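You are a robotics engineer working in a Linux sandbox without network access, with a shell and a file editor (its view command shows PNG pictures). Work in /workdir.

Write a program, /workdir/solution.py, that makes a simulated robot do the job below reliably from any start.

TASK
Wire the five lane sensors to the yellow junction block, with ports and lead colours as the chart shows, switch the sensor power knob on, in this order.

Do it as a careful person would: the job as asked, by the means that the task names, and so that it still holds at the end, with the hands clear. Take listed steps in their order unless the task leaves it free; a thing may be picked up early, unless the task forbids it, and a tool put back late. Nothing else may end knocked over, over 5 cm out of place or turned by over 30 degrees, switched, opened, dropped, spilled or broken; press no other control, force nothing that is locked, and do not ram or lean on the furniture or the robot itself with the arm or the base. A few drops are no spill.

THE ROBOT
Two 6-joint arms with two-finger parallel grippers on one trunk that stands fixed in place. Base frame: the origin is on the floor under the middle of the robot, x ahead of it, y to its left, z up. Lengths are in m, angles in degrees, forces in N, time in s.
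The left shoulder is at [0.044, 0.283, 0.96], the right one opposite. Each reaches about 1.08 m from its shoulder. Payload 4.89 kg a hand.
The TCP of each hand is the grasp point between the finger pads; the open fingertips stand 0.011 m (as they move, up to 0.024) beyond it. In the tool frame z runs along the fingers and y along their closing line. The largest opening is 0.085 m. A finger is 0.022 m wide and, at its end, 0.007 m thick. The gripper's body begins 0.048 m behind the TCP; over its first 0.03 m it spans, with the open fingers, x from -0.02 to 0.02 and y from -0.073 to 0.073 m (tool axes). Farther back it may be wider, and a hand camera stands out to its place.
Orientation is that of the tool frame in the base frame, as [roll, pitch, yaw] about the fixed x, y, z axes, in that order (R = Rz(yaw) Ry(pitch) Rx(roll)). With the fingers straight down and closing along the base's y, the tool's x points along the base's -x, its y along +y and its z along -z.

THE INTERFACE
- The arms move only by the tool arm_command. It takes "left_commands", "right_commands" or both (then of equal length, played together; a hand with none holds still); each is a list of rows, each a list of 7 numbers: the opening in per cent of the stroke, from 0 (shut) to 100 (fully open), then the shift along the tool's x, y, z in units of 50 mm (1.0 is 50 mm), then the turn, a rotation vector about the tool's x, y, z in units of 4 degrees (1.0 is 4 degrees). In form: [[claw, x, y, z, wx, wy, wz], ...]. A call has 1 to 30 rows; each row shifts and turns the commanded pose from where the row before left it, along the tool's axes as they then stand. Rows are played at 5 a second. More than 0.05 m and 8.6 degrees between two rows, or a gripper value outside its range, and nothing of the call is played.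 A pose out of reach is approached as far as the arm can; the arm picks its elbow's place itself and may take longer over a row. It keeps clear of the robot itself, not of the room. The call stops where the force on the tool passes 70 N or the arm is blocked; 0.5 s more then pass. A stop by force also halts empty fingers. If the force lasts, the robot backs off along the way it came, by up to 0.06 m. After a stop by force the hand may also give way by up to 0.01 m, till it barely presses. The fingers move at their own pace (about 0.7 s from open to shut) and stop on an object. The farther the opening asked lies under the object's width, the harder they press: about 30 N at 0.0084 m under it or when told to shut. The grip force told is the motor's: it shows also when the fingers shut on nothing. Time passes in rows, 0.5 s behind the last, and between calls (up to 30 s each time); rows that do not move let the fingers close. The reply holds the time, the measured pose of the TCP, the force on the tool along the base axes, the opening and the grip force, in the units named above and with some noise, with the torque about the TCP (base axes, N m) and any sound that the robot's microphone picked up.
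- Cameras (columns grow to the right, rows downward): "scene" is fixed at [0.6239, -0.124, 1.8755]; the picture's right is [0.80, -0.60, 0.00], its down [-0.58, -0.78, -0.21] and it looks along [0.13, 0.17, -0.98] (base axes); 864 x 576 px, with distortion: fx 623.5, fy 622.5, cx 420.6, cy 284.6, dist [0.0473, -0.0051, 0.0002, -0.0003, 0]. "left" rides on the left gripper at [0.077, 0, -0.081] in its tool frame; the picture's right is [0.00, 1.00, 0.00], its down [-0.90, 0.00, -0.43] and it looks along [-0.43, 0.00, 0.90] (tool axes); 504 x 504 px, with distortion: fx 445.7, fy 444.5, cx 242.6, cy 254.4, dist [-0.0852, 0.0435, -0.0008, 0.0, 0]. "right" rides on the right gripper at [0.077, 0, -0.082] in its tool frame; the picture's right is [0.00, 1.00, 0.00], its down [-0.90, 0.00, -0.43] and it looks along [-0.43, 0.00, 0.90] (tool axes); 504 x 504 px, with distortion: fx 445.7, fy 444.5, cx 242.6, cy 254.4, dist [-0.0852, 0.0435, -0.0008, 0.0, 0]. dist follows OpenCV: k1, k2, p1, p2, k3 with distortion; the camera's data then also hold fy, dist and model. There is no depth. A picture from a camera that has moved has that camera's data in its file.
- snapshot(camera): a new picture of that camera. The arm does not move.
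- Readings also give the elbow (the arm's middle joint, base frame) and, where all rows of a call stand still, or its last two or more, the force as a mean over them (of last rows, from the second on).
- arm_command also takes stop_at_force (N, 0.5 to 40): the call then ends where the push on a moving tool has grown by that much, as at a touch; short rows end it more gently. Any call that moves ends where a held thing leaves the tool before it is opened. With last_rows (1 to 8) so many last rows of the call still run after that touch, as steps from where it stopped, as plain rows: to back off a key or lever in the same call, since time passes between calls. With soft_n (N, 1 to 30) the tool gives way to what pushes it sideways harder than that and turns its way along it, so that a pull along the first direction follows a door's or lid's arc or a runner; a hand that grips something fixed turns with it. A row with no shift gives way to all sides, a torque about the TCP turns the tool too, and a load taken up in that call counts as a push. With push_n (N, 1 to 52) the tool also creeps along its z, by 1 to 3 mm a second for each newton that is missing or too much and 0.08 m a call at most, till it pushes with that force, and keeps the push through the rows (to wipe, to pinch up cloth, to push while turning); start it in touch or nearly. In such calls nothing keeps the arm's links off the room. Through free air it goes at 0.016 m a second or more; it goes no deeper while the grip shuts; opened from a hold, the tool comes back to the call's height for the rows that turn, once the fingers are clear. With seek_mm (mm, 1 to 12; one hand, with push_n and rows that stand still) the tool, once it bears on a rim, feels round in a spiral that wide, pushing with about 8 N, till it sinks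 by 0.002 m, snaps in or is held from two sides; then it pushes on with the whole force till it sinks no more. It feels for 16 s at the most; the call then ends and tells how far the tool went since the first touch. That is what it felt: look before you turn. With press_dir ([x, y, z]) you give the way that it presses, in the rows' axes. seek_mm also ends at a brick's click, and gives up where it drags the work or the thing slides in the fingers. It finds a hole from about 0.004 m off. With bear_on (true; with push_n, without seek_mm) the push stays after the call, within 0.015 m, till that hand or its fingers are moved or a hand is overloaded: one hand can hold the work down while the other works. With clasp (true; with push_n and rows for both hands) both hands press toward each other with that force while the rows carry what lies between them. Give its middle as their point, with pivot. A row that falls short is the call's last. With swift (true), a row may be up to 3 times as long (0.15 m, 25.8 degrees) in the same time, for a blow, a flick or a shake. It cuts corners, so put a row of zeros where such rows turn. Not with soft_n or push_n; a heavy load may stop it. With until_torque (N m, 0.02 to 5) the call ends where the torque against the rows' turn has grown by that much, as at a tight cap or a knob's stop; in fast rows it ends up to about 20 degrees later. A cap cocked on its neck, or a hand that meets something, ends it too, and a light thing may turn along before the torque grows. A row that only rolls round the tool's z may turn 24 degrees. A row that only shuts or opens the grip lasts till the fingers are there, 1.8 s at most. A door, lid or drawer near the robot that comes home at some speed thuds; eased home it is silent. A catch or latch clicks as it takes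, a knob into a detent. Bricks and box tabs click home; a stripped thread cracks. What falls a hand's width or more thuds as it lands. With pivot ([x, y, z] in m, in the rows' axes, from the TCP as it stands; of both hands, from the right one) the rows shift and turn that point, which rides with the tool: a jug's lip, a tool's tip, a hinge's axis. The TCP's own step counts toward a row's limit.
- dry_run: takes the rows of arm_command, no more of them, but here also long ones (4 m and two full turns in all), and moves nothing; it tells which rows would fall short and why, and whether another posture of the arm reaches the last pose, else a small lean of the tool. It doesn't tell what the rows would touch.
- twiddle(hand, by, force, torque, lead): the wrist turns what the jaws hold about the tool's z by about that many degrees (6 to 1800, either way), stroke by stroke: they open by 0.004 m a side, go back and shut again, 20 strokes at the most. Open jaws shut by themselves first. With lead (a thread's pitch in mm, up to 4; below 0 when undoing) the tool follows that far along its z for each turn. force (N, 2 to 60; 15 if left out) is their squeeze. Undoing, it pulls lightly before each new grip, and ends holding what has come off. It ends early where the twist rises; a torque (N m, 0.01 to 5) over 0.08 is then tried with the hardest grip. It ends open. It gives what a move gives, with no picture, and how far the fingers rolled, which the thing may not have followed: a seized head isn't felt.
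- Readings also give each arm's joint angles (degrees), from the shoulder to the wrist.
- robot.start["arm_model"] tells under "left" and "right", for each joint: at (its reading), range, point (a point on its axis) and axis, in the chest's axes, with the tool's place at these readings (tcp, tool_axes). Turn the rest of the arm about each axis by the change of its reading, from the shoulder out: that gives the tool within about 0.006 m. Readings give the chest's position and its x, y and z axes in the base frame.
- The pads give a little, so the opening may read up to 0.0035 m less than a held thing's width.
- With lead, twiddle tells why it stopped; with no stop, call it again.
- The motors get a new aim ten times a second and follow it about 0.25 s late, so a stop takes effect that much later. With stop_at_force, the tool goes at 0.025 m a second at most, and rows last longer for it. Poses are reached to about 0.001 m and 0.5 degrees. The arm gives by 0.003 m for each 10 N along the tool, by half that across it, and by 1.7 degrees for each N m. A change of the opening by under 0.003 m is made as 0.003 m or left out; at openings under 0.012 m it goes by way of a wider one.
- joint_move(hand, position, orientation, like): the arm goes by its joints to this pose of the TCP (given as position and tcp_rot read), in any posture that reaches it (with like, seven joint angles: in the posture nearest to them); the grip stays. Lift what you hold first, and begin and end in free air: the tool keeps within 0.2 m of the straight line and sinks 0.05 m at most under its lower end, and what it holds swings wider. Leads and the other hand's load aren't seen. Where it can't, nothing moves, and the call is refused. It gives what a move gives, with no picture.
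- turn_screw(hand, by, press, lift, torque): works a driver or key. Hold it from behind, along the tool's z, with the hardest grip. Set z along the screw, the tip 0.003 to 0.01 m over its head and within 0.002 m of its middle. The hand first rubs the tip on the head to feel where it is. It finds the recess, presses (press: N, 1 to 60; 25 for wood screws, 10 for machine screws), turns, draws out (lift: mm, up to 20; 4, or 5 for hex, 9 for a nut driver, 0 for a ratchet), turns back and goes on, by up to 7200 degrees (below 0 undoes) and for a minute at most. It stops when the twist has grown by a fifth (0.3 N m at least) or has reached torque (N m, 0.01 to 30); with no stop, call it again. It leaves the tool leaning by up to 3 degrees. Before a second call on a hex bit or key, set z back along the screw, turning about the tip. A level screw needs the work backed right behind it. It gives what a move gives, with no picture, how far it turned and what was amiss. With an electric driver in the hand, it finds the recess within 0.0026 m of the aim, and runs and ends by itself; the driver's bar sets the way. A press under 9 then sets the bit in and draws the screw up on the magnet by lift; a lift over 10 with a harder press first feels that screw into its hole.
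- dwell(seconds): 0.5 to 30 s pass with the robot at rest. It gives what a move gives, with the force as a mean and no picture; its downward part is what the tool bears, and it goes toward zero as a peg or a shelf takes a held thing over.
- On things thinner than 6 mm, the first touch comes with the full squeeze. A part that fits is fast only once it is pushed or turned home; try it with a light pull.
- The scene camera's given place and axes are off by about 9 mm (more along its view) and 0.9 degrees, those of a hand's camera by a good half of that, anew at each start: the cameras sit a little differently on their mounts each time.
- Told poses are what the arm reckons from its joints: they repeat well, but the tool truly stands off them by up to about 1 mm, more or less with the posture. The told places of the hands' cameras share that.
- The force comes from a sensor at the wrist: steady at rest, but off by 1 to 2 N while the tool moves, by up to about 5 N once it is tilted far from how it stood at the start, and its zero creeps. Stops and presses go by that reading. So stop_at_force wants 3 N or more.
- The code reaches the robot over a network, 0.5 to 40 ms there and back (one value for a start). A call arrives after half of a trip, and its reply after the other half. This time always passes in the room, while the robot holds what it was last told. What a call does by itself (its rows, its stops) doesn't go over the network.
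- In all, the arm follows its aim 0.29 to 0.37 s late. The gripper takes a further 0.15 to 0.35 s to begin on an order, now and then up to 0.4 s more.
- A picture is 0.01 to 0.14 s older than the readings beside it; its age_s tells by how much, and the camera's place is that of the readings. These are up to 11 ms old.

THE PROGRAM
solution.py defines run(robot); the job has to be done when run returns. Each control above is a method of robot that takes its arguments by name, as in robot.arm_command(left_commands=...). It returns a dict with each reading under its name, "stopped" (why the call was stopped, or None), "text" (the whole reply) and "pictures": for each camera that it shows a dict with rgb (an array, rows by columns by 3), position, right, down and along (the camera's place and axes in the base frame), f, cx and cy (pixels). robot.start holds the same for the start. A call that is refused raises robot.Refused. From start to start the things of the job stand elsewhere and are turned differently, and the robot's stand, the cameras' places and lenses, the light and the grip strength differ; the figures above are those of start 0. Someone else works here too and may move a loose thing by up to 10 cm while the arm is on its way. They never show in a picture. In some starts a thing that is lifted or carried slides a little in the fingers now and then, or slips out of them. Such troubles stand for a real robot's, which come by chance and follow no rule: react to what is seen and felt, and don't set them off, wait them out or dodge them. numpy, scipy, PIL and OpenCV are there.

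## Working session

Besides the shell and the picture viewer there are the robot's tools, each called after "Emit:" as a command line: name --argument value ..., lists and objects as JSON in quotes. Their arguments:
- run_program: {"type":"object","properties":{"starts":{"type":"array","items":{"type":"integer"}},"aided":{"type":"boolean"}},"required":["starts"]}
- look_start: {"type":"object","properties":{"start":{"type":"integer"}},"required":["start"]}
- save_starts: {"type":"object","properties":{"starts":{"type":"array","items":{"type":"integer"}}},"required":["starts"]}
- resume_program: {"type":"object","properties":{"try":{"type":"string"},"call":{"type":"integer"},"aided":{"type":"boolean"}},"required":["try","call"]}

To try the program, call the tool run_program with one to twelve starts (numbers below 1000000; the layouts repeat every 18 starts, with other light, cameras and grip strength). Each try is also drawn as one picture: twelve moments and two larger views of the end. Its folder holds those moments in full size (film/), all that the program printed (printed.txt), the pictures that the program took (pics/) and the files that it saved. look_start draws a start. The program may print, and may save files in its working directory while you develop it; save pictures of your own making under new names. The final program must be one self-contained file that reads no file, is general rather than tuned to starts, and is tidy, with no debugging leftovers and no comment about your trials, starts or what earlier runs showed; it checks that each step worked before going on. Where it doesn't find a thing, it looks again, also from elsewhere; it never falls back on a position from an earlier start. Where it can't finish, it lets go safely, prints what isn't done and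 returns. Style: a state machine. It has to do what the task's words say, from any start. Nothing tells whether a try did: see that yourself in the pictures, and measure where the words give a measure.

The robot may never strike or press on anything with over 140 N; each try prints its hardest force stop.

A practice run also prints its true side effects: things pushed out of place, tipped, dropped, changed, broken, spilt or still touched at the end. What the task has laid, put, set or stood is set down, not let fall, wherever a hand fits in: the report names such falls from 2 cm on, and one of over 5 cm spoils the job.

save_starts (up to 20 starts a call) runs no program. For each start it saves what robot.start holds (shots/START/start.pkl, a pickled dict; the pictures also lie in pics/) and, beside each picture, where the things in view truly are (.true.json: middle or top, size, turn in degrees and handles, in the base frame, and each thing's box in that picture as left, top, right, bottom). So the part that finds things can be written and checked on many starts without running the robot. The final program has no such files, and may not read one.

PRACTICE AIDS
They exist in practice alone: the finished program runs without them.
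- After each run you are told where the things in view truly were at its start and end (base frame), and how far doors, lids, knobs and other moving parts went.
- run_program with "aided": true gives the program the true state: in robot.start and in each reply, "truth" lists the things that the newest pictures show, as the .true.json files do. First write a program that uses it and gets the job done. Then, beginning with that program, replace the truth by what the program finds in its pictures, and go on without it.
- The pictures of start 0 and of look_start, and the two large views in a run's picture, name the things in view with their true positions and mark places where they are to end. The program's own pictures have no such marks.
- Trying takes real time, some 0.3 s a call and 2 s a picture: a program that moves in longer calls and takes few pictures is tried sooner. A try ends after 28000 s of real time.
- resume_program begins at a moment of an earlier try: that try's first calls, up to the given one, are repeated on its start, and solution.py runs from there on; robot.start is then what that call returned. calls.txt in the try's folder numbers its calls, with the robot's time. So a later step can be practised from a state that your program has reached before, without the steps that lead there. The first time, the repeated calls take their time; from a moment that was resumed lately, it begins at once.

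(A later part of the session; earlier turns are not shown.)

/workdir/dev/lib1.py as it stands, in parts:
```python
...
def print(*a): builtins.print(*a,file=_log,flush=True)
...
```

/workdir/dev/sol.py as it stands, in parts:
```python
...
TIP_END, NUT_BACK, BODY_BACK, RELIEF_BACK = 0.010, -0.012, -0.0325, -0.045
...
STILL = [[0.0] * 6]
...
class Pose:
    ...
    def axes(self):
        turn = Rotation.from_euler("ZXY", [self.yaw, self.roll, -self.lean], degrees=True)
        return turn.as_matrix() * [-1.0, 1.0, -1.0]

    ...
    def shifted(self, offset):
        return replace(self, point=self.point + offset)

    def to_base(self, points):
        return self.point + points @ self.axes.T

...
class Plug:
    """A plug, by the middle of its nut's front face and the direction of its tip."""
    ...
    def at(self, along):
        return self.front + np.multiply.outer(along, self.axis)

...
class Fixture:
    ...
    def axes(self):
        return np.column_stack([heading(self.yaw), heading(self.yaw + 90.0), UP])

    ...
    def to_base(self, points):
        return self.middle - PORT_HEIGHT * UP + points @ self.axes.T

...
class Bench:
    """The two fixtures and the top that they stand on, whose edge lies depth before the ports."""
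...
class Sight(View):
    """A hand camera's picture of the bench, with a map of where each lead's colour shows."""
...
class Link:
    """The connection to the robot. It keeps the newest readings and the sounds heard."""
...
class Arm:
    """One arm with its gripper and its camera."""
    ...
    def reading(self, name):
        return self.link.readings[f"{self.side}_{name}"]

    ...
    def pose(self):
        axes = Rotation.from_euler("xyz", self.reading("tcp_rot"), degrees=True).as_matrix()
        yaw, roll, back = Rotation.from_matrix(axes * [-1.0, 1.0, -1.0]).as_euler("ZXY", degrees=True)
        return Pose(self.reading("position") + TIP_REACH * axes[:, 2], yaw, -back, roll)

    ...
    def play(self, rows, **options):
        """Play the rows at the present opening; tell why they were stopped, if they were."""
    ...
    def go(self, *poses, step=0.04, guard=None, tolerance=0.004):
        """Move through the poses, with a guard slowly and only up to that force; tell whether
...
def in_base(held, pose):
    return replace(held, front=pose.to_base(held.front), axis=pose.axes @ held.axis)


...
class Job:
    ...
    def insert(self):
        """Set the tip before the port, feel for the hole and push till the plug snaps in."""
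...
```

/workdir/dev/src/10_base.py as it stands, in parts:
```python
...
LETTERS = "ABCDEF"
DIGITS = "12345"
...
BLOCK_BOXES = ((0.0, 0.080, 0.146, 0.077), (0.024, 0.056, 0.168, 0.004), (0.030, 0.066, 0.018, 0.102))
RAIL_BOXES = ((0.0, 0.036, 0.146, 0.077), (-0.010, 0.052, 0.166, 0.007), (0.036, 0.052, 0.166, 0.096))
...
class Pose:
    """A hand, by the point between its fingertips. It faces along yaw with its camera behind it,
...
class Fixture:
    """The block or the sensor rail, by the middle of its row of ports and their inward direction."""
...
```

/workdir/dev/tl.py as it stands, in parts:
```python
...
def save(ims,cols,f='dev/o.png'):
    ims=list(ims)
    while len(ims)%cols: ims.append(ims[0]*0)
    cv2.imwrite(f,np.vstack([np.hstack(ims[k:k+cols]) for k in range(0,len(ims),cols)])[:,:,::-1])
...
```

```bash
cd /workdir && cat dev/src/90_dev.py dev/src/30_chart.py dev/build.sh dev/seq.py dev/tl.py; ls runs/007_start12 | head -50; python dev/seq.py 007 | cut -c1-1500
```

```text
# ---- development hooks
import pickle as _pk, builtins as _bi, time as _tm, traceback as _tb
np.set_printoptions(suppress=True, precision=1, linewidth=200)
_log = open('log.txt', 'w'); _G = {'n': 0, 'job': None, 'state': '', 'truth': None}
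def _L(*a): _bi.print(f"{_G['job'].link.readings['clock']:.0f}", *[str(x).replace('np.float64', '') for x in a], file=_log, flush=True)
def _ps(p): return 'None' if p is None else f"({(p.point*1000).round(1)} y{p.yaw:.0f} l{p.lean:.0f} r{p.roll:.0f})"
def _pl(p): return 'None' if p is None else f"<{p.colour} {(p.at(-0.0175)*1000).round(1)} y{p.yaw:.0f} p{np.degrees(np.arcsin(np.clip(p.axis[2],-1,1))):.0f} s{p.score:.2f}>"
def _wrap(o, n, after):
    f = getattr(o, n) if not isinstance(o, dict) else o[n]
    def g(*a, **k):
        r = f(*a, **k); after(r, *a, **k); return r
    if isinstance(o, dict): o[n] = g
    else: setattr(o, n, g)
def _st(n):
    f = getattr(Job, n)
    def g(self):
        _G['job'] = self; _G['state'] = n
        _L('==', n.upper(), f"{self.end.colour} {self.end.name} h{self.hindered[self.end]}" if self.end and n not in ('survey', 'choose', 'verify', 'switch_on', 'park', 'search') else '', f"call {_G.get('calls',0)}")
        return f(self)
    setattr(Job, n, g)
for _s in State:
    if _s is not State.DONE: _st(_s.name.lower())
def _cmd(r, self, **k):
    _G['calls'] = _G.get('calls', 0) + 1
    side = 'left' if 'left_commands' in k else 'right'; arm = getattr(_G['job'], side)
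    h = self.readings.pop('heard', None)
    if r or h or 'push_n' in k: _L('    !', side, _ps(arm.pose), 'F', arm.reading('wrist_force'), 'gap', arm.gap, h, (r or '')[:110])
Link_command = Link.command
_wrap(Link, 'command', _cmd)
def _pic(self, camera):
    rep = self.robot.snapshot(camera=camera); pic = rep['pictures'][camera]; _G['n'] += 1; _G['calls'] = _G.get('calls', 0) + 1
    j = _G['job']; arm = getattr(j, camera, None); name = f"p{_G['n']:03d}_{_G['state']}_{camera}"
    d = {'pic': pic, 'truth': rep.get('truth'), 'seated': [(e.colour, e.name) for e in j.seated]}
    if arm: d.update(mount=arm.mount, pose=(arm.pose.point, arm.pose.yaw, arm.pose.lean, arm.pose.roll), gap=arm.gap)
    if j.bench: d['bench'] = (j.bench.block.middle, j.bench.block.yaw, j.bench.rail.middle, j.bench.rail.yaw, j.bench.depth)
    ok, d['jpg'] = cv2.imencode('.png', pic['rgb']); d['pic'] = {k: v for k, v in pic.items() if k != 'rgb'}
    _pk.dump(d, open(name + '.pkl', 'wb')); _G['truth'] = rep.get('truth'); _G['last'] = name
    _L('    pic', name)
    return pic
Link.picture = _pic
def _tr(p):
    T = [np.array(t['centre']) for t in (_G['truth'] or []) if p is not None and t['name'] == p.colour + ' plug']
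    return '' if not T else f"err {min(((p.at(-0.0175)-t)*1000 for t in T), key=np.linalg.norm).round(1)}"
_wrap(Arm, 'go', lambda r, s, *p, **k: None if r else _L('    go failed', s.side, _ps(s.pose), '->', _ps(p[-1]), k))
_wrap(Arm, 'grip', lambda r, s, o: _L('    grip', round(o, 4), 'gap', s.gap, 'f', s.reading('grasp_force'), s.reading('wrist_force')) if o == 0 else None)
_wrap(Job, 'measure', lambda r, s, arm, *a: _L('  measured', None if r is None else ((r.middle*1000).round(1), round(r.yaw, 2)), np.degrees(arm.mount[:3]), arm.mount[3:]*1000))
_wrap(Job, 'note_plugs', lambda r, s: _L('  loose', f"depth {s.bench.depth:.3f}", [f"{e.name}:{e.colour[:3]} {(p.middle[:2]*1000).round().astype(int)} y{p.yaw:.0f} s{p.score:.2f}" for e, p in s.loose.items()], 'MISSING' if len(s.loose) < len(s.open_ends) else '', [e.name for e in s.open_ends if e not in s.loose]))
_wrap(Job, 'look_from_above', lambda r, s, p: _L('  above', _pl(r[0]), _tr(r[0])))
_wrap(Job, 'descend', lambda r, s, p: _L('  descend', r, (s.arm.pose.point-p.point)*1000, s.arm.reading('wrist_force')))
_wrap(Job, 'standing_out', lambda r, s, e, v: _L('  out', e.colour, e.name, None if r is None else round(r*1000, 1)))
def _hl(h): return f"along {-h.front@h.axis*1000:.1f} depth {-h.at(-h.front@h.axis)[2]*1000:.1f} y {h.at(-.02)[1]*1000:.1f} lean {np.degrees(np.arctan2(h.axis[2],-h.axis[0])):.0f}"
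_ch = Job.check_hold
def _chk(self):
    before = self.held; r = _ch(self)
    _L('  hold', r, 'gap', self.arm.gap, '| was', _hl(before), '| seen', _hl(in_hand(_G['fit'], self.arm.pose)), f"s{_G['fit'].score:.2f}", 'SLID' if self.held is not before else '', _tr(in_base(self.held, self.arm.pose)))
    return r
Job.check_hold = _chk
_wrap(globals(), 'fit_plug', lambda r, *a: _G.__setitem__('fit', r))
_wrap(globals(), 'raise_plug', lambda r, *a: _L('  raised', _pl(r), _tr(r)))
_wrap(globals(), 'plan_pinch', lambda r, e, a: _L('  pinch plan' if _G['state'] != 'choose' else '    option', e.name, round(r[0], 1), _ps(r[1]), '' if r[1] is None else _hl(in_hand(a.plug, r[1])) + f" crowd {a.crowding(r[1], PLUG_OPENING)}") if _G['state'] != 'choose' or r[0] > 3 else None)
_wrap(globals(), 'plan_lead_pinch', lambda r, arm, a, t: _L('  lead plan', len(t), round(r[0], 1), _ps(r[1])))
_wrap(globals(), 'plan_clearing', lambda r, e, a, h, x: _L('  clearing', _ps(h), '->', _ps(r)))
_wrap(globals(), 'knob_pointer', lambda r, *a: _L('  pointer', r))
_wrap(globals(), 'read_chart', lambda r, *a: _L('  chart', r))
def run(robot):
    try: Job(robot).run()
    except Exception:
        _log.write(_tb.format_exc()); _log.flush(); raise
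    _L('END', f"cpu {_tm.process_time():.0f}")
# ---------------------------------------------------------------------------------- the chart

def find_stripe(mask):
    """The two ends of the largest straight bar, which its label may cut in two, or None."""
    parts = blobs(cv2.morphologyEx(mask.astype(np.uint8), cv2.MORPH_OPEN, disc(2)), 60)[:8]
    best, ends = 0.0, None
    for bar in itertools.chain(itertools.combinations(parts, 1), itertools.combinations(parts, 2)):
        hull = cv2.convexHull(np.vstack(bar))
        area = sum(cv2.contourArea(part) for part in bar)
        width, length = sorted(cv2.minAreaRect(hull)[1])
        if length > 7 * width and area > max(best, 0.5 * cv2.contourArea(hull)):
            along, middle = cv2.fitLine(np.vstack(bar), cv2.DIST_L2, 0, 0.01, 0.01).reshape(2, 2)
            line = middle + np.outer(np.arange(-0.7, 0.7, 0.002) * length, along)
            on = line[sample(mask.astype(np.float32), line) > 0.5]
            if len(on):
                best, ends = area, on[[0, -1]]
    return ends


def chart_patch(image, homography, across, down):
    """A part of the chart, whose stripes run from 0 to 1 across and lie at 0 to 4 down."""
    points = np.stack(np.meshgrid(across, down), -1)
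    return sample(image, cv2.perspectiveTransform(points, homography))


def find_chart(balanced, hues):
    """The homography from the chart to the picture, or None unless all of its rows show."""
    stripes = [find_stripe(hues[colour] > 0.6) for colour in ("red", "green", "blue")]
    if any(ends is None for ends in stripes):
        return None
    along = unit(stripes[0][1] - stripes[0][0])
    stripes = [ends[np.argsort(ends @ along)] for ends in stripes]
    stripes = np.array(sorted(stripes, key=lambda ends: ends.mean(0) @ [-along[1], along[0]]))
    level = balanced.mean(2)
    dark, pale = (ramp(level, 0.55, 0.4) * (level > 0), ramp(balanced.min(2), 0.45, 0.6))
    rows = np.arange(5.0)
    best, found = 0.6, None
    for ends, numbers in itertools.product((stripes, stripes[::-1, ::-1]), itertools.combinations(rows, 3)):
        corners = np.array([(side, row) for row in numbers for side in (0.0, 1.0)])
        homography, _ = cv2.findHomography(corners, ends.reshape(-1, 2))
        if homography is None:
            continue
        signs = (chart_patch(dark, homography, [-0.18, -0.025], rows),
                 chart_patch(hues["yellow"], homography, [1.025, 1.18], rows),
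                 chart_patch(pale, homography, [0.1, 0.25, 0.75, 0.9], rows[1:] - 0.5))
        score = min(sign.mean(1).min() for sign in signs)
        if score > best:
            best, found = score, homography
    return found


def glyph(ink):
    """A sign cut to its outline and scaled for comparing."""
    left, top, width, height = cv2.boundingRect((ink > (ink.min() + ink.max()) / 2).astype(np.uint8))
    cut = blur(cv2.resize(ink[top:top + max(height, 1), left:left + max(width, 1)], (20, 24)), 1.0)
    return unit((cut - cut.mean()).ravel())


def read_signs(inks, alphabet):
    """The different signs of the alphabet that the patches show, or None."""
    printed = [[glyph(cv2.putText(np.zeros((90, 90), np.float32), sign, (12, 76), font, 2.6, 1.0, 8))
                for font in (cv2.FONT_HERSHEY_SIMPLEX, cv2.FONT_HERSHEY_COMPLEX)] for sign in alphabet]
    likeness = np.einsum("ik,jfk->ijf", [glyph(ink) for ink in inks], printed).max(2)
    patches, signs = linear_sum_assignment(-likeness)
    chosen = likeness[patches, signs]
    if chosen.min() < 0.6 or np.any(chosen < likeness.max(1) - 0.1):
        return None
    return [alphabet[sign] for sign in signs]


def read_chart(rgb):
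    """For each lead colour its sensor and its junction port, or None."""
    balanced = white_balanced(rgb)
    hues = hue_maps(balanced)
    homography = find_chart(balanced, hues)
    if homography is None:
        return None
    red = blur(rgb[..., 0], 0.3)
    across, down = np.linspace(0.03, 0.175, 40), np.linspace(-0.35, 0.35, 40)
    digits = read_signs([chart_patch(red, homography, across - 0.205, down + row) for row in range(5)], DIGITS)
    letters = read_signs([-chart_patch(red, homography, across + 1.0, down + row) for row in range(5)], LETTERS)
    shares = {colour: chart_patch(hue, homography, [0.1, 0.2, 0.8, 0.9], np.arange(5.0)).mean(1)
              for colour, hue in hues.items()}
    shares["grey"] = np.full(5, 0.5)
    colours = [max(shares, key=lambda colour: shares[colour][row]) for row in range(5)]
    if digits is None or letters is None or set(colours) != set(COLOURS):
        return None
    return dict(zip(colours, zip(digits, letters)))


#!/bin/sh
cd /workdir/dev; cat src/[1-8]*.py > sol.py
if [ "$1" = dev ]; then cat sol.py src/90_dev.py > ../solution.py; fi
if [ "$1" = final ]; then cp sol.py ../solution.py; fi
import sys,re,glob
ab={'EXAMINE':'E','PINCH':'p','CARRY':'c','INSERT':'i','INSPECT':'','LAY_DOWN':'LAY','DRAW_CLEAR':'DRAW','RESEAT':'RESEAT','VERIFY':' VERIFY','SEARCH':' SEARCH','SWITCH_ON':' K','GIVE_UP':' GIVEUP'}
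for d in sorted(glob.glob(f'runs/{sys.argv[1]}_*'),key=lambda s:int(re.findall(r'start(\d+)',s)[0])):
    out='';L=open(d+'/log.txt').read().split('\n')
    for l in L:
        m=re.match(r'(\d+) == (\w+) (\w+ (\w) h)?',l)
        if m:
            s=m[2]
            if s=='EXAMINE': out+=f' {m[4]}:'
            elif s in ab: out+=ab[s] if len(ab[s])<2 or ab[s][0]==' ' else '.'+ab[s]
        elif 'pop' in l: out+='!POP'
        elif 'descend False' in l: out+='!d'
        elif 'grip 0.0' in l:
            g=float(re.search(r'gap ([\d.-]+)',l)[1])
            if not 0.0135<g<0.016 and 'K' not in out: out+=f'(g{g*1000:.1f})'
        elif 'hold False' in l: out+='!lost'
        elif 'go failed' in l: out+='!g'
        elif 'MISSING' in l: out+=' ?'+''.join(re.findall(r"'(\w)'",l.split('MISSING')[1]))
        elif 'Error' in l: out+=' '+l
    print(d[5:],L[-2][:20],'|',out)
from sol import *
import pickle,json,glob
def bench_for(ky): return Bench(Fixture(LETTERS,0.048,BLOCK_BOXES,np.array([0.869,ky,0.78]),0.),Fixture(DIGITS,0.065,RAIL_BOXES,np.array([0.869,ky+0.36,0.78]),0.))
def pose_of(st,hand):
    R=Rotation.from_euler('xyz',st[hand+'_tcp_rot'],degrees=True).as_matrix()
    yaw,roll,ml=Rotation.from_matrix(R*[-1,1,-1]).as_euler('ZXY',degrees=True)
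    return Pose(np.array(st[hand+'_position'])+TIP_REACH*R[:,2],yaw,-ml,roll)
def shot(i,hand):
    s=pickle.load(open(f'shots/{i}/start.pkl','rb')); T=json.load(open(f'shots/{i}/pics/000_scene.true.json'))['things']
    ky=[t for t in T if 'knob' in t['name']][0]['pivot'][1]
    return Sight(s['pictures'][hand],np.zeros(6),pose_of(s,hand),0.085,bench_for(ky)),T
def old(f,hand):
    d=pickle.load(open(f,'rb'))
    return Sight(d['pic'],np.load(f'dev/mount_003_start0_{hand}.npy'),pose_of(d['st'],hand),d['st'][hand+'_finger_gap'],bench_for(-0.075))
RGB={'red':(1,0,0),'yellow':(1,1,0),'green':(0,1,0),'blue':(0,0.3,1),'grey':(1,1,1)}
def mapimg(s):
    im=sum(m[...,None]*np.float32(RGB[c]) for c,m in s.colours.items())+(1-s.bare)[...,None]*np.float32([0.15,0,0.15])+(1-s.unhidden)[...,None]*0.15
    return (np.clip(im,0,1)*255).astype(np.uint8)
def save(ims,cols,f='dev/o.png'):
    ims=list(ims)
    while len(ims)%cols: ims.append(ims[0]*0)
    cv2.imwrite(f,np.vstack([np.hstack(ims[k:k+cols]) for k in range(0,len(ims),cols)])[:,:,::-1])
def draw(im,s,p,col=(255,0,255)):
    side=unit(np.cross(p.axis,p.middle-s.origin))
    for a,b,r in ((BODY_BACK,NUT_BACK,BODY_RADIUS),(NUT_BACK,0,BODY_RADIUS),(0,TIP_END,TIP_RADIUS)):
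        q=s.project(np.array([p.at(a)+side*r,p.at(b)+side*r,p.at(b)-side*r,p.at(a)-side*r]))
        cv2.polylines(im,[np.round(q*16).astype(np.int32)],True,col,1,cv2.LINE_AA,4)
    cv2.putText(im,f'{p.colour[:3]}{p.score:.2f}',tuple((s.project(p.middle)+[-20,-14]).astype(int)),0,0.4,col,1)
calls.txt
film
film.png
log.txt
p001_locate_scene.pkl
p002_locate_right.pkl
p003_locate_right.pkl
p004_locate_right.pkl
p005_locate_right.pkl
p006_locate_right.pkl
p007_locate_left.pkl
p008_locate_left.pkl
p009_locate_left.pkl
p010_locate_left.pkl
p011_locate_left.pkl
p012_read_chart_scene.pkl
p013_survey_left.pkl
p014_survey_right.pkl
p015_examine_left.pkl
p016_pinch_left.pkl
p017_carry_left.pkl
p018_inspect_left.pkl
p019_survey_left.pkl
p020_survey_right.pkl
p021_examine_right.pkl
p022_pinch_right.pkl
p023_carry_right.pkl
p024_insert_right.pkl
p025_insert_right.pkl
p026_insert_right.pkl
p027_survey_left.pkl
p028_survey_right.pkl
p029_examine_left.pkl
p030_pinch_left.pkl
p031_carry_left.pkl
p032_inspect_left.pkl
p033_survey_left.pkl
p034_survey_right.pkl
p035_examine_left.pkl
p036_pinch_left.pkl
p037_carry_left.pkl
p038_inspect_left.pkl
p039_survey_left.pkl
p040_survey_right.pkl
p041_examine_left.pkl
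p042_pinch_left.pkl
p043_carry_left.pkl
p044_inspect_left.pkl
p045_survey_left.pkl
p046_survey_right.pkl
007_start0 862 END cpu 25 |  5:pci B:pci 4:pci A:p(g0.0) C:pci 3:pci 2:pci E:pci F:pci.RESEAT.RESEAT.RESEAT.RESEAT.RESEAT 1:pci A:pci.LAY A:pci VERIFY K K
007_start12 726 END cpu 30 |  5:pci A:pci.LAY 4:pci 3:pci 2:pci A: 1:pci.LAY!g A: B:pci!g!g 1:pci C:pci E:pci F:pci A: A: A: A: A: A: A: A: A: GIVEUP
007_start16 741 END cpu 27 |  A:pci.LAY!g 5:pci B:pci 3:pci 4:pci A:pci E:pci 2:pci F:pci C:pci 1:pci VERIFY K K
```

```bash
cd /workdir && grep -v "pic p" runs/007_start12/log.txt | cut -c1-260 | head -150
```

```text
0 == LOCATE  call 0
16   measured (array([869.3, -25. , 779.5]), (-0.07)) [ 0.  -0.   0.3] [1.1 3.5 4.8]
32   measured (array([869.7, 333.9, 780. ]), (-0.02)) [0.3 0.3 0.8] [ 3.  -1.9  2.6]
32 == READ_CHART  call 23
36   chart {'red': ('1', 'C'), 'yellow': ('2', 'E'), 'grey': ('3', 'A'), 'blue': ('4', 'F'), 'green': ('5', 'B')}
36 == SURVEY  call 25
36   loose depth 0.294 ['1:red [671 443] y87 s0.83', 'C:red [ 642 -253] y-93 s0.84', '2:yel [616 500] y90 s0.87', 'E:yel [ 617 -172] y-90 s0.86', '5:gre [746 498] y90 s0.82', 'B:gre [ 745 -199] y-90 s0.82', '4:blu [711 504] y90 s0.83', 'F:blu [ 714 -169] y-90 
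36 == CHOOSE  call 27
36 == EXAMINE green 5 h0 call 27
42   above <green [745.7 503.  747.2] y90 p0 s0.89> err [ 0.7 -1.   0.2]
42   pinch plan 5 0.0 ([745.7 500.7 742.3] y90 l8 r0) along -19.8 depth 4.9 y 0.0 lean 8 crowd 0
42 == PINCH green 5 h0 call 29
44   raised <green [745.7 503.3 747.1] y90 p-0 s0.90> err [ 0.7 -0.7  0.1]
44   pinch plan 5 0.0 ([745.7 500.9 742.2] y90 l8 r0) along -19.8 depth 4.9 y 0.0 lean 8 crowd 0
50   descend True [-0.6 -0.6 -0.2] [-0.2, 0.0, 0.5]
52     grip 0.0 gap 0.0148 f 26.9 [0.1, 0.2, 0.3]
52 == CARRY green 5 h0 call 35
68   hold True gap 0.0148 | was along -20.4 depth 5.1 y 0.0 lean 8 | seen along -22.6 depth 4.4 y -1.1 lean 13 s0.96 SLID err [ 1.7 -1.1 -1.5]
68 == INSERT green 5 h0 call 39
78     ! left ([850.1 204.5 774.2] y-0 l7 r-1) F [-2.3, 0.8, 2.1] gap 0.0148 snap stopped in row 8 (left hand): it sank and bears again, or is held from two sides; the commanded pose is now th
81 == INSPECT green 5 h0 call 43
84   out green 5 -1.1
84 == SURVEY  call 45
88   loose depth 0.294 ['1:red [671 443] y87 s0.84', 'C:red [ 641 -253] y-93 s0.84', '2:yel [617 500] y90 s0.87', 'E:yel [ 617 -172] y-90 s0.86', 'B:gre [ 739 -285] y-124 s0.82', '4:blu [711 504] y90 s0.81', 'F:blu [ 714 -169] y-90 s0.84', '3:gre [799 429] y93
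88 == CHOOSE  call 48
88 == EXAMINE grey A h0 call 48
93   above <grey [ 834.4 -249.5  747.2] y-86 p-0 s0.79> err [-0.6  0.5  0.2]
93   pinch plan A 0.0 ([ 834.3 -247.2  742.3] y-86 l8 r0) along -19.8 depth 4.9 y -0.0 lean 8 crowd 0
93 == PINCH grey A h0 call 50
97   raised <grey [ 834.5 -250.1  745.5] y-87 p-3 s0.82> err [-0.5 -0.1 -1.5]
97   pinch plan A 0.5 ([ 834.3 -246.9  740.7] y-87 l-3 r0) along -20.5 depth 5.0 y -0.0 lean 0 crowd 0
102   descend True [ 0.2  0.2 -0.2] [-0.1, 0.1, 0.6]
104     grip 0.0 gap 0.0148 f 26.9 [0.2, 0.0, 0.4]
104 == CARRY grey A h0 call 56
123   hold True gap 0.0148 | was along -20.7 depth 5.2 y 0.0 lean -0 | seen along -21.1 depth 2.9 y -0.5 lean 12 s0.89 SLID err [ 0.8  1.6 -4.9]
123 == INSERT grey A h0 call 60
144     ! right ([841.5  97.2 782.5] y0 l12 r-0) F [-7.3, 1.8, -1.3] gap 0.0148 None 
148   hold True gap 0.0148 | was along -21.1 depth 2.9 y -0.5 lean 12 | seen along -21.7 depth 2.5 y -1.1 lean 11 s0.94  err [ 2.  -0.6 -4.6]
169     ! right ([841.4 102.4 781.1] y0 l12 r0) F [-6.1, 0.0, -2.8] gap 0.0148 None 
172   hold True gap 0.0148 | was along -21.1 depth 2.9 y -0.5 lean 12 | seen along -21.6 depth 2.1 y -0.6 lean 13 s0.94  err [ 2.6 -0.7 -4.7]
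193     ! right ([845.  95. 764.] y-0 l9 r-0) F [-1.1, 0.3, -0.1] gap 0.0148 None stopped in row 8 (right hand): it sank and bears again, or is held from two sides; the commanded pose is now t
197   hold True gap 0.0148 | was along -21.1 depth 2.9 y -0.5 lean 12 | seen along -21.0 depth 3.1 y -0.1 lean 11 s0.94  err [ 2.2 -0.7 -4.7]
197 == LAY_DOWN grey A h1 call 72
197   clearing ([780.7  96.9 744.2] y-0 l12 r0) -> ([780.7  56.9 744.2] y-25 l12 r0)
207 == SURVEY  call 76
211   loose depth 0.294 ['1:red [671 443] y87 s0.83', 'C:red [ 642 -252] y-92 s0.84', '2:yel [617 500] y90 s0.87', 'E:yel [ 617 -172] y-90 s0.86', 'B:gre [ 739 -285] y-125 s0.82', '4:blu [711 504] y90 s0.83', 'F:blu [ 714 -169] y-90 s0.83', '3:gre [802 499] y1
211 == CHOOSE  call 79
211 == EXAMINE blue 4 h0 call 79
216   above <blue [710.9 509.5 747.2] y90 p0 s0.90> err [ 0.9 -1.5  0.2]
216   pinch plan 4 0.0 ([710.9 507.2 742.3] y90 l8 r0) along -19.8 depth 4.9 y -0.0 lean 8 crowd 0
216 == PINCH blue 4 h0 call 81
220   raised <blue [710.9 509.7 746.9] y90 p-1 s0.92> err [ 0.9 -1.3 -0.1]
220   pinch plan 4 0.0 ([711.  507.3 742. ] y90 l7 r0) along -19.8 depth 4.9 y 0.0 lean 8 crowd 0
225   descend True [ 0.  -0.  -0.3] [0.3, 0.2, -0.2]
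227     grip 0.0 gap 0.0148 f 26.5 [0.5, 0.3, 0.3]
227 == CARRY blue 4 h0 call 87
241   hold True gap 0.0148 | was along -19.8 depth 5.2 y 0.0 lean 8 | seen along -21.3 depth 5.3 y -0.6 lean 13 s0.96 SLID err [ 1.4 -1.1 -1.3]
241 == INSERT blue 4 h0 call 91
254     ! left ([850.3 269.8 774.1] y-0 l6 r-0) F [-1.9, 0.8, 0.0] gap 0.0148 snap stopped in row 8 (left hand): it sank and bears again, or is held from two sides; the commanded pose is now th
258 == INSPECT blue 4 h0 call 95
260   out blue 4 -1.3
260 == SURVEY  call 97
264   loose depth 0.294 ['1:red [671 443] y86 s0.83', 'C:red [ 642 -252] y-93 s0.84', '2:yel [617 500] y90 s0.87', 'E:yel [ 617 -172] y-90 s0.86', 'B:gre [ 739 -288] y-128 s0.81', 'F:blu [ 699 -181] y-94 s0.84', '3:gre [803 498] y130 s0.70', 'A:gre [780  46] y
264 == CHOOSE  call 100
264 == EXAMINE grey 3 h0 call 100
271   above <grey [799.5 502.3 747.2] y129 p-0 s0.83> err [ 0.5 -0.7 -0.8]
271   pinch plan 3 0.0 ([800.9 500.6 742.3] y129 l8 r0) along -19.8 depth 4.9 y 0.0 lean 8 crowd 0
271 == PINCH grey 3 h0 call 102
274   raised <grey [799.2 502.3 747.3] y129 p-4 s0.86> err [ 0.2 -0.7 -0.7]
274   pinch plan 3 0.0 ([800.9 500.3 742.5] y129 l4 r0) along -19.8 depth 4.9 y 0.0 lean 8 crowd 0
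279   descend True [-0.5 -0.1 -0.1] [-0.1, 0.4, 0.3]
281     grip 0.0 gap 0.0148 f 26.5 [-0.1, 0.5, 0.3]
281 == CARRY grey 3 h0 call 108
292   hold True gap 0.0152 | was along -19.6 depth 4.9 y 0.0 lean 8 | seen along -21.2 depth 4.8 y -1.5 lean 8 s0.93  err [-0.5 -0.3 -0.1]
292 == INSERT grey 3 h0 call 111
300     ! left ([851.  334.5 775.1] y0 l4 r0) F [-1.0, 1.0, -0.1] gap 0.0148 snap stopped in row 8 (left hand): it sank and bears again, or is held from two sides; the commanded pose is now th
303 == INSPECT grey 3 h0 call 115
305   out grey 3 -2.3
305 == SURVEY  call 117
309   loose depth 0.294 ['1:red [671 443] y86 s0.84', 'C:red [ 642 -252] y-92 s0.84', '2:yel [616 500] y90 s0.85', 'E:yel [ 617 -172] y-90 s0.86', 'B:gre [ 739 -291] y-127 s0.82', 'F:blu [ 701 -184] y-99 s0.84', 'A:gre [780  37] y28 s0.83']  []
309 == CHOOSE  call 120
309 == EXAMINE yellow 2 h0 call 120
315   above <yellow [616.3 505.9 747.2] y90 p0 s0.91> err [ 0.3 -1.1  0.2]
315   pinch plan 2 0.0 ([616.3 503.6 742.3] y90 l8 r0) along -19.8 depth 4.9 y -0.0 lean 8 crowd 0
315 == PINCH yellow 2 h0 call 122
318   raised <yellow [616.4 506.1 746.9] y90 p-1 s0.92> err [ 0.4 -0.9 -0.1]
318   pinch plan 2 0.0 ([616.4 503.7 742. ] y90 l7 r0) along -19.8 depth 4.9 y -0.0 lean 8 crowd 0
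323   descend True [ 0.1 -0.3 -0.5] [0.0, 0.2, 0.6]
325     grip 0.0 gap 0.0148 f 27.0 [-0.2, 0.3, 0.3]
325 == CARRY yellow 2 h0 call 128
336   hold True gap 0.0148 | was along -20.1 depth 5.4 y 0.0 lean 8 | seen along -21.9 depth 5.1 y -1.0 lean 13 s0.96 SLID err [ 1.4 -0.7 -0.8]
336 == INSERT yellow 2 h0 call 131
349     ! left ([850.1 399.5 773.9] y0 l6 r0) F [-2.9, 1.1, 1.8] gap 0.0148 snap stopped in row 8 (left hand): it sank and bears again, or is held from two sides; the commanded pose is now th
353 == INSPECT yellow 2 h0 call 135
355   out yellow 2 -1.2
355 == SURVEY  call 137
358   loose depth 0.294 ['1:red [671 443] y86 s0.84', 'C:red [ 642 -252] y-92 s0.84', 'E:yel [ 617 -163] y-91 s0.86', 'B:gre [ 738 -295] y-123 s0.81', 'F:blu [ 699 -184] y-97 s0.84', 'A:gre [780  36] y30 s0.82']  []
358 == CHOOSE  call 140
358     option E 6.3 ([ 617.7 -167.7  744.9] y-91 l0 r14) along -17.5 depth 2.4 y -0.0 lean 0 crowd 3
358 == EXAMINE grey A h1 call 140
358   above None 
358 == SURVEY  call 140
358   loose depth 0.294 ['1:red [671 444] y86 s0.84', 'C:red [ 642 -252] y-92 s0.84', 'E:yel [ 617 -163] y-91 s0.86', 'B:gre [ 738 -295] y-123 s0.81', 'F:blu [ 699 -184] y-97 s0.84', 'A:gre [780  36] y30 s0.83']  []
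358 == CHOOSE  call 142
358     option E 7.3 ([ 617.6 -167.7  744.9] y-91 l0 r14) along -17.5 depth 2.4 y -0.0 lean 0 crowd 4
358 == EXAMINE red 1 h0 call 142
366   above <red [671.4 448.8 747.2] y86 p0 s0.90> err [ 0.4 -1.2 -0.8]
366   pinch plan 1 0.0 ([671.3 446.5 742.3] y86 l8 r0) along -19.8 depth 4.9 y -0.0 lean 8 crowd 0
366 == PINCH red 1 h0 call 144
369   raised <red [671.4 449.  746.9] y86 p-0 s0.91> err [ 0.4 -1.  -1.1]
369   pinch plan 1 0.0 ([671.3 446.7 742. ] y86 l8 r0) along -19.8 depth 4.9 y -0.0 lean 8 crowd 0
374   descend True [-0.2  0.3  0. ] [-0.2, 0.4, 0.4]
376     grip 0.0 gap 0.0148 f 26.7 [-0.3, 0.3, 0.4]
376 == CARRY red 1 h0 call 150
384   hold True gap 0.0148 | was along -19.5 depth 4.9 y 0.0 lean 8 | seen along -21.4 depth 4.2 y -0.9 lean 14 s0.96 SLID err [ 1.5 -1.  -1.9]
384 == INSERT red 1 h0 call 153
396     ! left ([845.7 464.7 772.6] y0 l11 r0) F [-1.1, 1.4, 0.7] gap 0.0148 None stopped in row 8 (left hand): it sank and bears again, or is held from two sides; the commanded pose is now th
400   hold True gap 0.0148 | was along -21.4 depth 4.2 y -0.9 lean 14 | seen along -22.2 depth 4.0 y -0.9 lean 13 s0.96  err [ 1.  -1.1 -1.2]
421     ! left ([841.1 470.5 776.8] y-0 l14 r-0) F [-6.2, -1.0, -1.4] gap 0.0148 None 
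424   hold True gap 0.0148 | was along -21.4 depth 4.2 y -0.9 lean 14 | seen along -21.8 depth 3.0 y -1.2 lean 9 s0.95  err [ 2.6 -0.7 -1.3]
442     ! left ([844.9 464.1 768.5] y2 l10 r1) F [-3.1, 0.4, 2.2] gap 0.0148 None stopped in row 8 (left hand): it sank and bears again, or is held from two sides; the commanded pose is now th
446   hold True gap 0.0148 | was along -21.4 depth 4.2 y -0.9 lean 14 | seen along -21.7 depth 3.4 y -0.9 lean 9 s0.95  err [ 2.8 -1.5 -2.1]
446 == LAY_DOWN red 1 h1 call 165
446   clearing ([780.9 464.4 743. ] y0 l14 r0) -> ([740.9 464.4 743. ] y25 l14 r0)
453     ! left ([741.3 465.1 745.9] y25 l14 r0) F [0.3, 1.3, 2.2] gap 0.0148 None stopped in row 10 (left hand): the force on the tool changed by as much as was asked; the commanded pose now l
453     go failed left ([741.3 465.1 745.9] y25 l14 r0) -> ([740.9 464.4 744. ] y25 l14 r0) {'step': 0.005, 'guard': 4.0}
457 == SURVEY  call 169
460   loose depth 0.294 ['1:red [740 468] y13 s0.82', 'C:red [ 645 -138] y-91 s0.84', 'E:yel [ 617 -163] y-91 s0.86', 'B:gre [ 738 -295] y-123 s0.81', 'F:blu [ 700 -184] y-98 s0.84', 'A:gre [780  36] y30 s0.81']  []
460 == CHOOSE  call 172
460 == EXAMINE grey A h2 call 172
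460   above None 
460 == SURVEY  call 172
460   loose depth 0.294 ['1:red [740 468] y13 s0.83', 'C:red [ 645 -138] y-91 s0.84', 'E:yel [ 617 -163] y-91 s0.86', 'B:gre [ 738 -295] y-123 s0.81', 'F:blu [ 700 -184] y-98 s0.84', 'A:gre [780  36] y30 s0.83']  []
460 == CHOOSE  call 174
460 == EXAMINE green B h0 call 174
467   above <green [ 735.4 -299.3  747.2] y-123 p0 s0.89> err [ 0.4  0.7 -0.8]
467   pinch plan B 0.0 ([ 736.7 -297.4  742.3] y-123 l8 r0) along -19.8 depth 4.9 y -0.0 lean 8 crowd 0
467 == PINCH green B h0 call 176
470   raised <green [ 735.3 -299.8  745.7] y-123 p1 s0.90> err [ 0.3  0.2 -2.3]
470   pinch plan B 0.5 ([ 736.9 -297.3  740.7] y-123 l1 r0) along -20.5 depth 5.0 y 0.0 lean 0 crowd 0
476   descend True [ 0.4 -0.2  0.4] [-0.2, 0.0, 0.3]
478     grip 0.0 gap 0.0148 f 26.7 [-0.3, 0.3, 0.7]
478 == CARRY green B h0 call 182
496   hold True gap 0.0148 | was along -20.5 depth 4.6 y 0.0 lean 0 | seen along -22.6 depth 4.3 y 0.1 lean 3 s0.96  err [-1.   1.  -2.8]
496 == INSERT green B h0 call 186
505     ! right ([845.2  47.8 775.6] y-0 l-5 r7) F [-3.4, 0.0, 0.4] gap 0.0148 None stopped in row 8 (right hand): it sank and bears again, or is held from two sides; the commanded pose is now t
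506     ! right ([842.6  47.8 775.3] y-0 l-5 r7) F [-8.5, -1.7, 3.1] gap 0.0148 None stopped in row 3 (right hand): the force on the tool changed by as much as was asked; the commanded pose now l
506     go failed right ([842.6  47.8 775.3] y-0 l-5 r7) -> ([781.1  47.8 790.2] y-0 l0 r8) {'step': 0.005, 'guard': 12.0}
506   hold True gap 0.0148 | was along -20.5 depth 4.6 y 0.0 lean 0 | seen along -21.8 depth 4.8 y 0.2 lean 2 s0.91  err [-1.   0.2 -2.4]
508     ! right ([841.7  48.  775.9] y-0 l-4 r7) F [-7.7, -1.8, 1.7] gap 0.0148 None stopped in row 3 (right hand): the force on the tool changed by as much as was asked; the commanded pose now l
```

```bash
cd /workdir && cat >> dev/tl.py <<'EOF'
def load(f):
    d=pickle.load(open(f,'rb')); pic=dict(d['pic']); pic['rgb']=cv2.imdecode(d['jpg'],1); d['pic']=pic
    if 'bench' in d and 'pose' in d:
        bm,by,rm,ry,dep=d['bench']
        d['B']=Bench(Fixture(LETTERS,0.048,BLOCK_BOXES,bm,by),Fixture(DIGITS,0.065,RAIL_BOXES,rm,ry),dep)
        d['hand']=Pose(*d['pose']); d['s']=Sight(pic,d['mount'],d['hand'],d['gap'],d['B'])
    return d
EOF
python - <<'EOF'
import sys; sys.path.insert(0,'dev')
from tl import *
d=load('runs/007_start12/p017_carry_left.pkl')
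for t in d['truth']:
    if 'plug' in t['name']: print(t)
ims=[]
for f in ['p017_carry_left','p023_carry_right','p031_carry_left','p037_carry_left']:
    d=load(f'runs/007_start12/{f}.pkl'); s=d['s']
    ims.append(cv2.resize(s.rgb[170:420,110:380],None,fx=2,fy=2,interpolation=cv2.INTER_CUBIC))
    print(d['hand'])
save(ims,2)
EOF
```

```text
{'name': 'yellow plug', 'centre': [0.616, 0.507, 0.747], 'size': [0.015, 0.015, 0.055], 'yaw': 6.0, 'tilt': 90, 'foot_top_z': [0.74, 0.755]}
{'name': 'yellow plug', 'centre': [0.617, -0.178, 0.747], 'size': [0.015, 0.015, 0.055], 'yaw': 5.0, 'tilt': 90, 'foot_top_z': [0.74, 0.755]}
{'name': 'red plug', 'centre': [0.671, 0.45, 0.748], 'size': [0.015, 0.015, 0.055], 'yaw': 151.0, 'tilt': 90, 'foot_top_z': [0.74, 0.755]}
{'name': 'red plug', 'centre': [0.641, -0.258, 0.748], 'size': [0.015, 0.015, 0.055], 'yaw': 11.0, 'tilt': 90, 'foot_top_z': [0.74, 0.755]}
{'name': 'blue plug', 'centre': [0.71, 0.511, 0.747], 'size': [0.015, 0.015, 0.055], 'yaw': 8.0, 'tilt': 90, 'foot_top_z': [0.74, 0.755]}
{'name': 'blue plug', 'centre': [0.714, -0.175, 0.748], 'size': [0.015, 0.015, 0.055], 'yaw': 42.0, 'tilt': 90, 'foot_top_z': [0.74, 0.755]}
{'name': 'green plug', 'centre': [0.785, 0.204, 0.795], 'size': [0.015, 0.015, 0.055], 'yaw': 75.0, 'tilt': 91, 'foot_top_z': [0.787, 0.803]}
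{'name': 'green plug', 'centre': [0.739, -0.28, 0.748], 'size': [0.015, 0.015, 0.055], 'yaw': 148.0, 'tilt': 90, 'foot_top_z': [0.739, 0.756]}
{'name': 'grey plug', 'centre': [0.797, 0.434, 0.747], 'size': [0.015, 0.015, 0.055], 'yaw': 177.0, 'tilt': 90, 'foot_top_z': [0.74, 0.755]}
{'name': 'grey plug', 'centre': [0.835, -0.25, 0.747], 'size': [0.015, 0.015, 0.055], 'yaw': 180.0, 'tilt': 90, 'foot_top_z': [0.74, 0.755]}
Pose(point=array([0.78120972, 0.20398552, 0.78943858]), yaw=np.float64(0.027834731054955646), lean=np.float64(8.000048108032573), roll=np.float64(0.1980536059579154))
Pose(point=array([0.78074425, 0.09695702, 0.78931621]), yaw=np.float64(0.05919078353978599), lean=np.float64(-0.10800643710942143), roll=np.float64(22.199964387229837))
Pose(point=array([0.78108239, 0.26853401, 0.78762124]), yaw=np.float64(0.14019621636564294), lean=np.float64(7.700104284809074), roll=np.float64(0.2972949355274701))
Pose(point=array([0.78344132, 0.33365158, 0.79091581]), yaw=np.float64(0.34709659944593513), lean=np.float64(7.600183046216459), roll=np.float64(-0.39648615976370055))
```

View /workdir/dev/o.png

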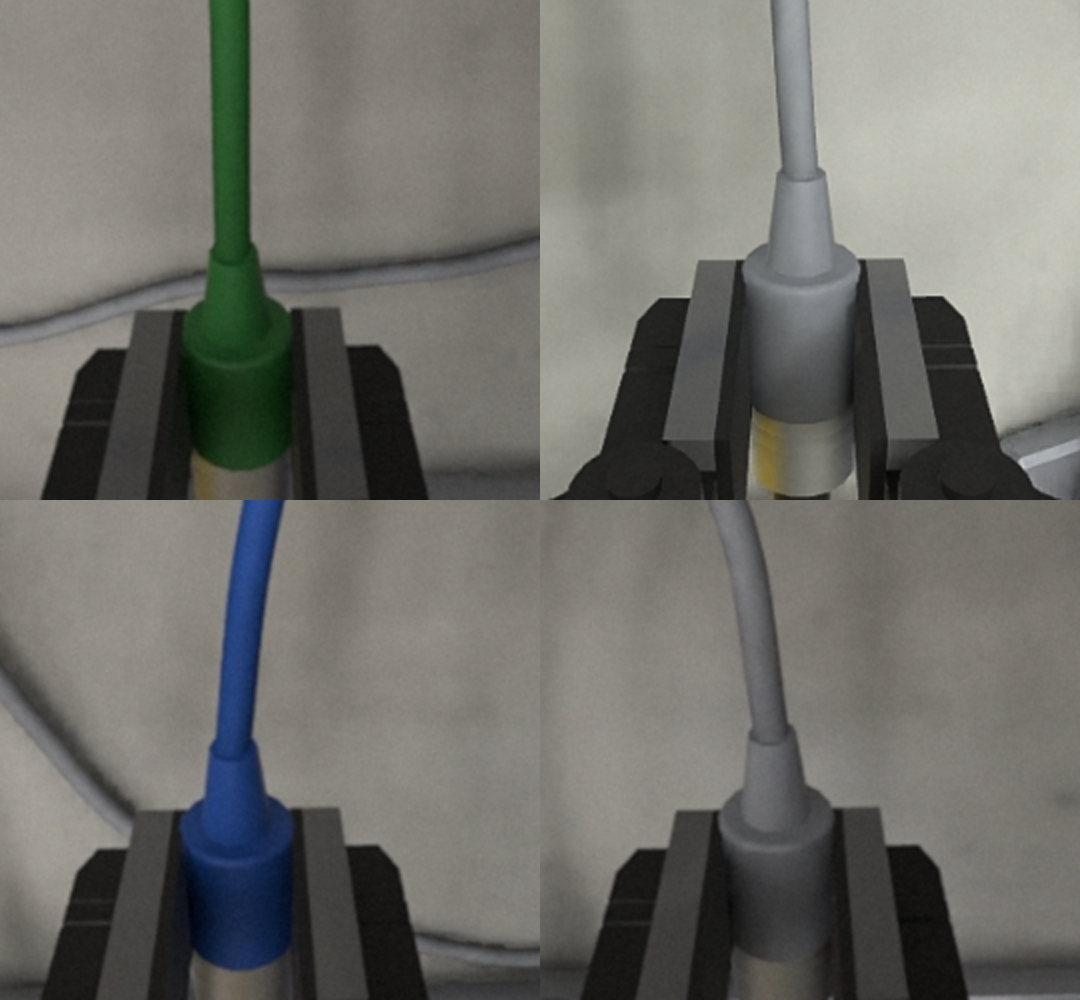

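```bash
cd /workdir && sed -n 36,44p runs/007_start12/calls.txt | cut -c1-200; cat > dev/x_head.py <<'EOF'

import pickle
np.set_printoptions(suppress=True, precision=1, linewidth=200)
LOG=open('log.txt','w')
def P(*a): print(*[str(x).replace('np.float64','') for x in a],file=LOG,flush=True)
def ps(p): return f"({(p.point*1000).round(1)} y{p.yaw:.1f} l{p.lean:.1f} r{p.roll:.1f})"
def setup(robot,start):
    link=Link(robot)
    s=pickle.load(open(f'/workdir/shots/{start%18}/start.pkl','rb'))
    for k in ('arm_model','chest position','chest axes'): link.readings.setdefault(k,s[k])
    link.readings.update(robot.dwell(seconds=0.5))
    return link,Arm(link,'left'),Arm(link,'right')
def truth(arm,colour):
    rep=arm.link.robot.snapshot(camera=arm.side)
    T=[t for t in rep['truth'] if t['name']==colour+' plug']
    t=min(T,key=lambda t:np.linalg.norm(np.array(t['centre'])-arm.pose.point))
    return (np.array(t['centre'])-arm.pose.point)@arm.pose.axes*1000,t['tilt']
EOF
cat > dev/e5.py <<'EOF'
def run(robot):
    link,arm,_=setup(robot,12); arm.opening=0.0
    port=np.array([0.8697,0.2039,0.780]); X=np.array([1.,0,0])
    h=Pose(np.zeros(3),0,8.0); held=Plug('green',(0.0204*X-0.0051*h.axes[:,2])@h.axes,X@h.axes)
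    def rep(tag):
        out=(port-in_base(held,arm.pose).front)*1000
        P('   ',tag,'out',out,'l%.1f y%.1f'%(arm.pose.lean,arm.pose.yaw),'F',arm.reading('wrist_force'),'T',arm.reading('torque'),link.heard,'t',link.readings['clock']); s='snap' in link.heard; link.heard=[]; return s,out[0]
    def push(f,rows,**k): return arm.play(rows,push_n=f,press_dir=(X@arm.pose.axes).tolist(),**k)
    for dy,dz,dp in [(0,0,0),(0,0,5),(0,0,-5),(0,1.5,0),(0,-1.5,0),(1.5,0,0),(0,0,9),(0,0,-9),(0,2.5,0),(0,-2.5,0),(0,2,-5),(0,-2,5),(0,0,0)]:
        hand=Pose(np.zeros(3),0,8.0+dp); tip=port+np.array([-0.004,dy/1000,dz/1000])
        before=hand.shifted(tip-hand.to_base(held.at(TIP_END)))
        arm.go(before.shifted(-0.01*X),before,step=0.008,tolerance=0.0015); link.heard=[]
        P('trial',dy,dz,dp,'inhand',truth(arm,'green'))
        push(8.0,STILL*6); s,o=rep('light')
        if not s:
            push(22.0,STILL*6); s,o=rep('firm')
        if not s and o<7.5:
            piv=((port-arm.pose.tcp)@arm.pose.axes).tolist()
            rows=[[0,0,0,0,w/4,0] for w in [2,2,2,2,-2,-2,-2,-2,-2,-2,-2,-2,2,2,2,2]]
            r=push(20.0,rows,pivot=piv); s,o=rep('wiggle')
        arm.go(arm.pose.shifted(-0.022*X),step=0.004); rep('pulled')
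EOF
cat dev/sol.py dev/x_head.py dev/e5.py > solution.py
```

```text
36 58.2 s arm_command
37 64.9 s arm_command
38 67.6 s arm_command
39 67.6 s snapshot
40 70.8 s arm_command
41 77.6 s arm_command
42 79.5 s arm_command
43 81.4 s arm_command
44 83.5 s arm_command
```

Emit:
resume_program --try "007_start12" --call 39 --aided true

```text
start 12: the program ran to its end; ended at 227 s after 87 calls; force stops 0; side effects: green lead a is still touched; picture: runs/008_start12/film.png
truly, at the start (base frame, m): yellow lead middle [0.616, 0.165, 0.743]; yellow plug middle [0.616, 0.507, 0.747], turned 6.0 degrees; yellow plug middle [0.617, -0.178, 0.747], turned 5.0 degrees; red lead middle [0.655, 0.096, 0.743]; red plug middle [0.671, 0.45, 0.747], turned 1.0 degrees; red plug middle [0.641, -0.258, 0.747], turned 0.0 degrees; blue lead middle [0.711, 0.168, 0.743]; blue plug middle [0.71, 0.511, 0.747], turned 12.0 degrees; blue plug middle [0.714, -0.174, 0.747], turned 3.0 degrees; green lead middle [0.744, 0.15, 0.743]; green plug middle [0.745, 0.504, 0.747], turned 173.0 degrees; green plug middle [0.745, -0.204, 0.747], turned 169.0 degrees; grey lead middle [0.815, 0.092, 0.743]; grey plug middle [0.797, 0.434, 0.747], turned 177.0 degrees; grey plug middle [0.835, -0.25, 0.747], turned 180.0 degrees; sensor power knob middle [0.918, -0.025, 0.829], turned to 0.0 degrees (shut 0.0, open 90.0)
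truly, at the end (base frame, m): yellow lead middle [0.616, 0.165, 0.743]; yellow plug middle [0.616, 0.507, 0.747], turned 6.0 degrees; yellow plug middle [0.617, -0.178, 0.747], turned 5.0 degrees; red lead middle [0.655, 0.096, 0.743]; red plug middle [0.671, 0.45, 0.748], turned 28.0 degrees; red plug middle [0.641, -0.258, 0.748], turned 4.0 degrees; blue lead middle [0.711, 0.168, 0.743]; blue plug middle [0.713, -0.175, 0.748], turned 179.0 degrees; green lead middle [0.71, -0.027, 0.749]; green plug middle [0.831, 0.205, 0.781], turned 159.0 degrees; green plug middle [0.705, -0.367, 0.748], turned 168.0 degrees; grey lead middle [0.815, 0.092, 0.743]; grey plug middle [0.797, 0.434, 0.747], turned 177.0 degrees; grey plug middle [0.835, -0.25, 0.747], turned 180.0 degrees; sensor power knob middle [0.918, -0.025, 0.829], turned to 0.0 degrees (shut 0.0, open 90.0); wiring chart middle [1.172, 0.097, 0.903], turned -91.0 degrees
truly, parts that move: sensor power knob turns from 0 (shut) to 90 (open) degrees: 0 at the start, 0 to 0 on the way, 0 at the end
```

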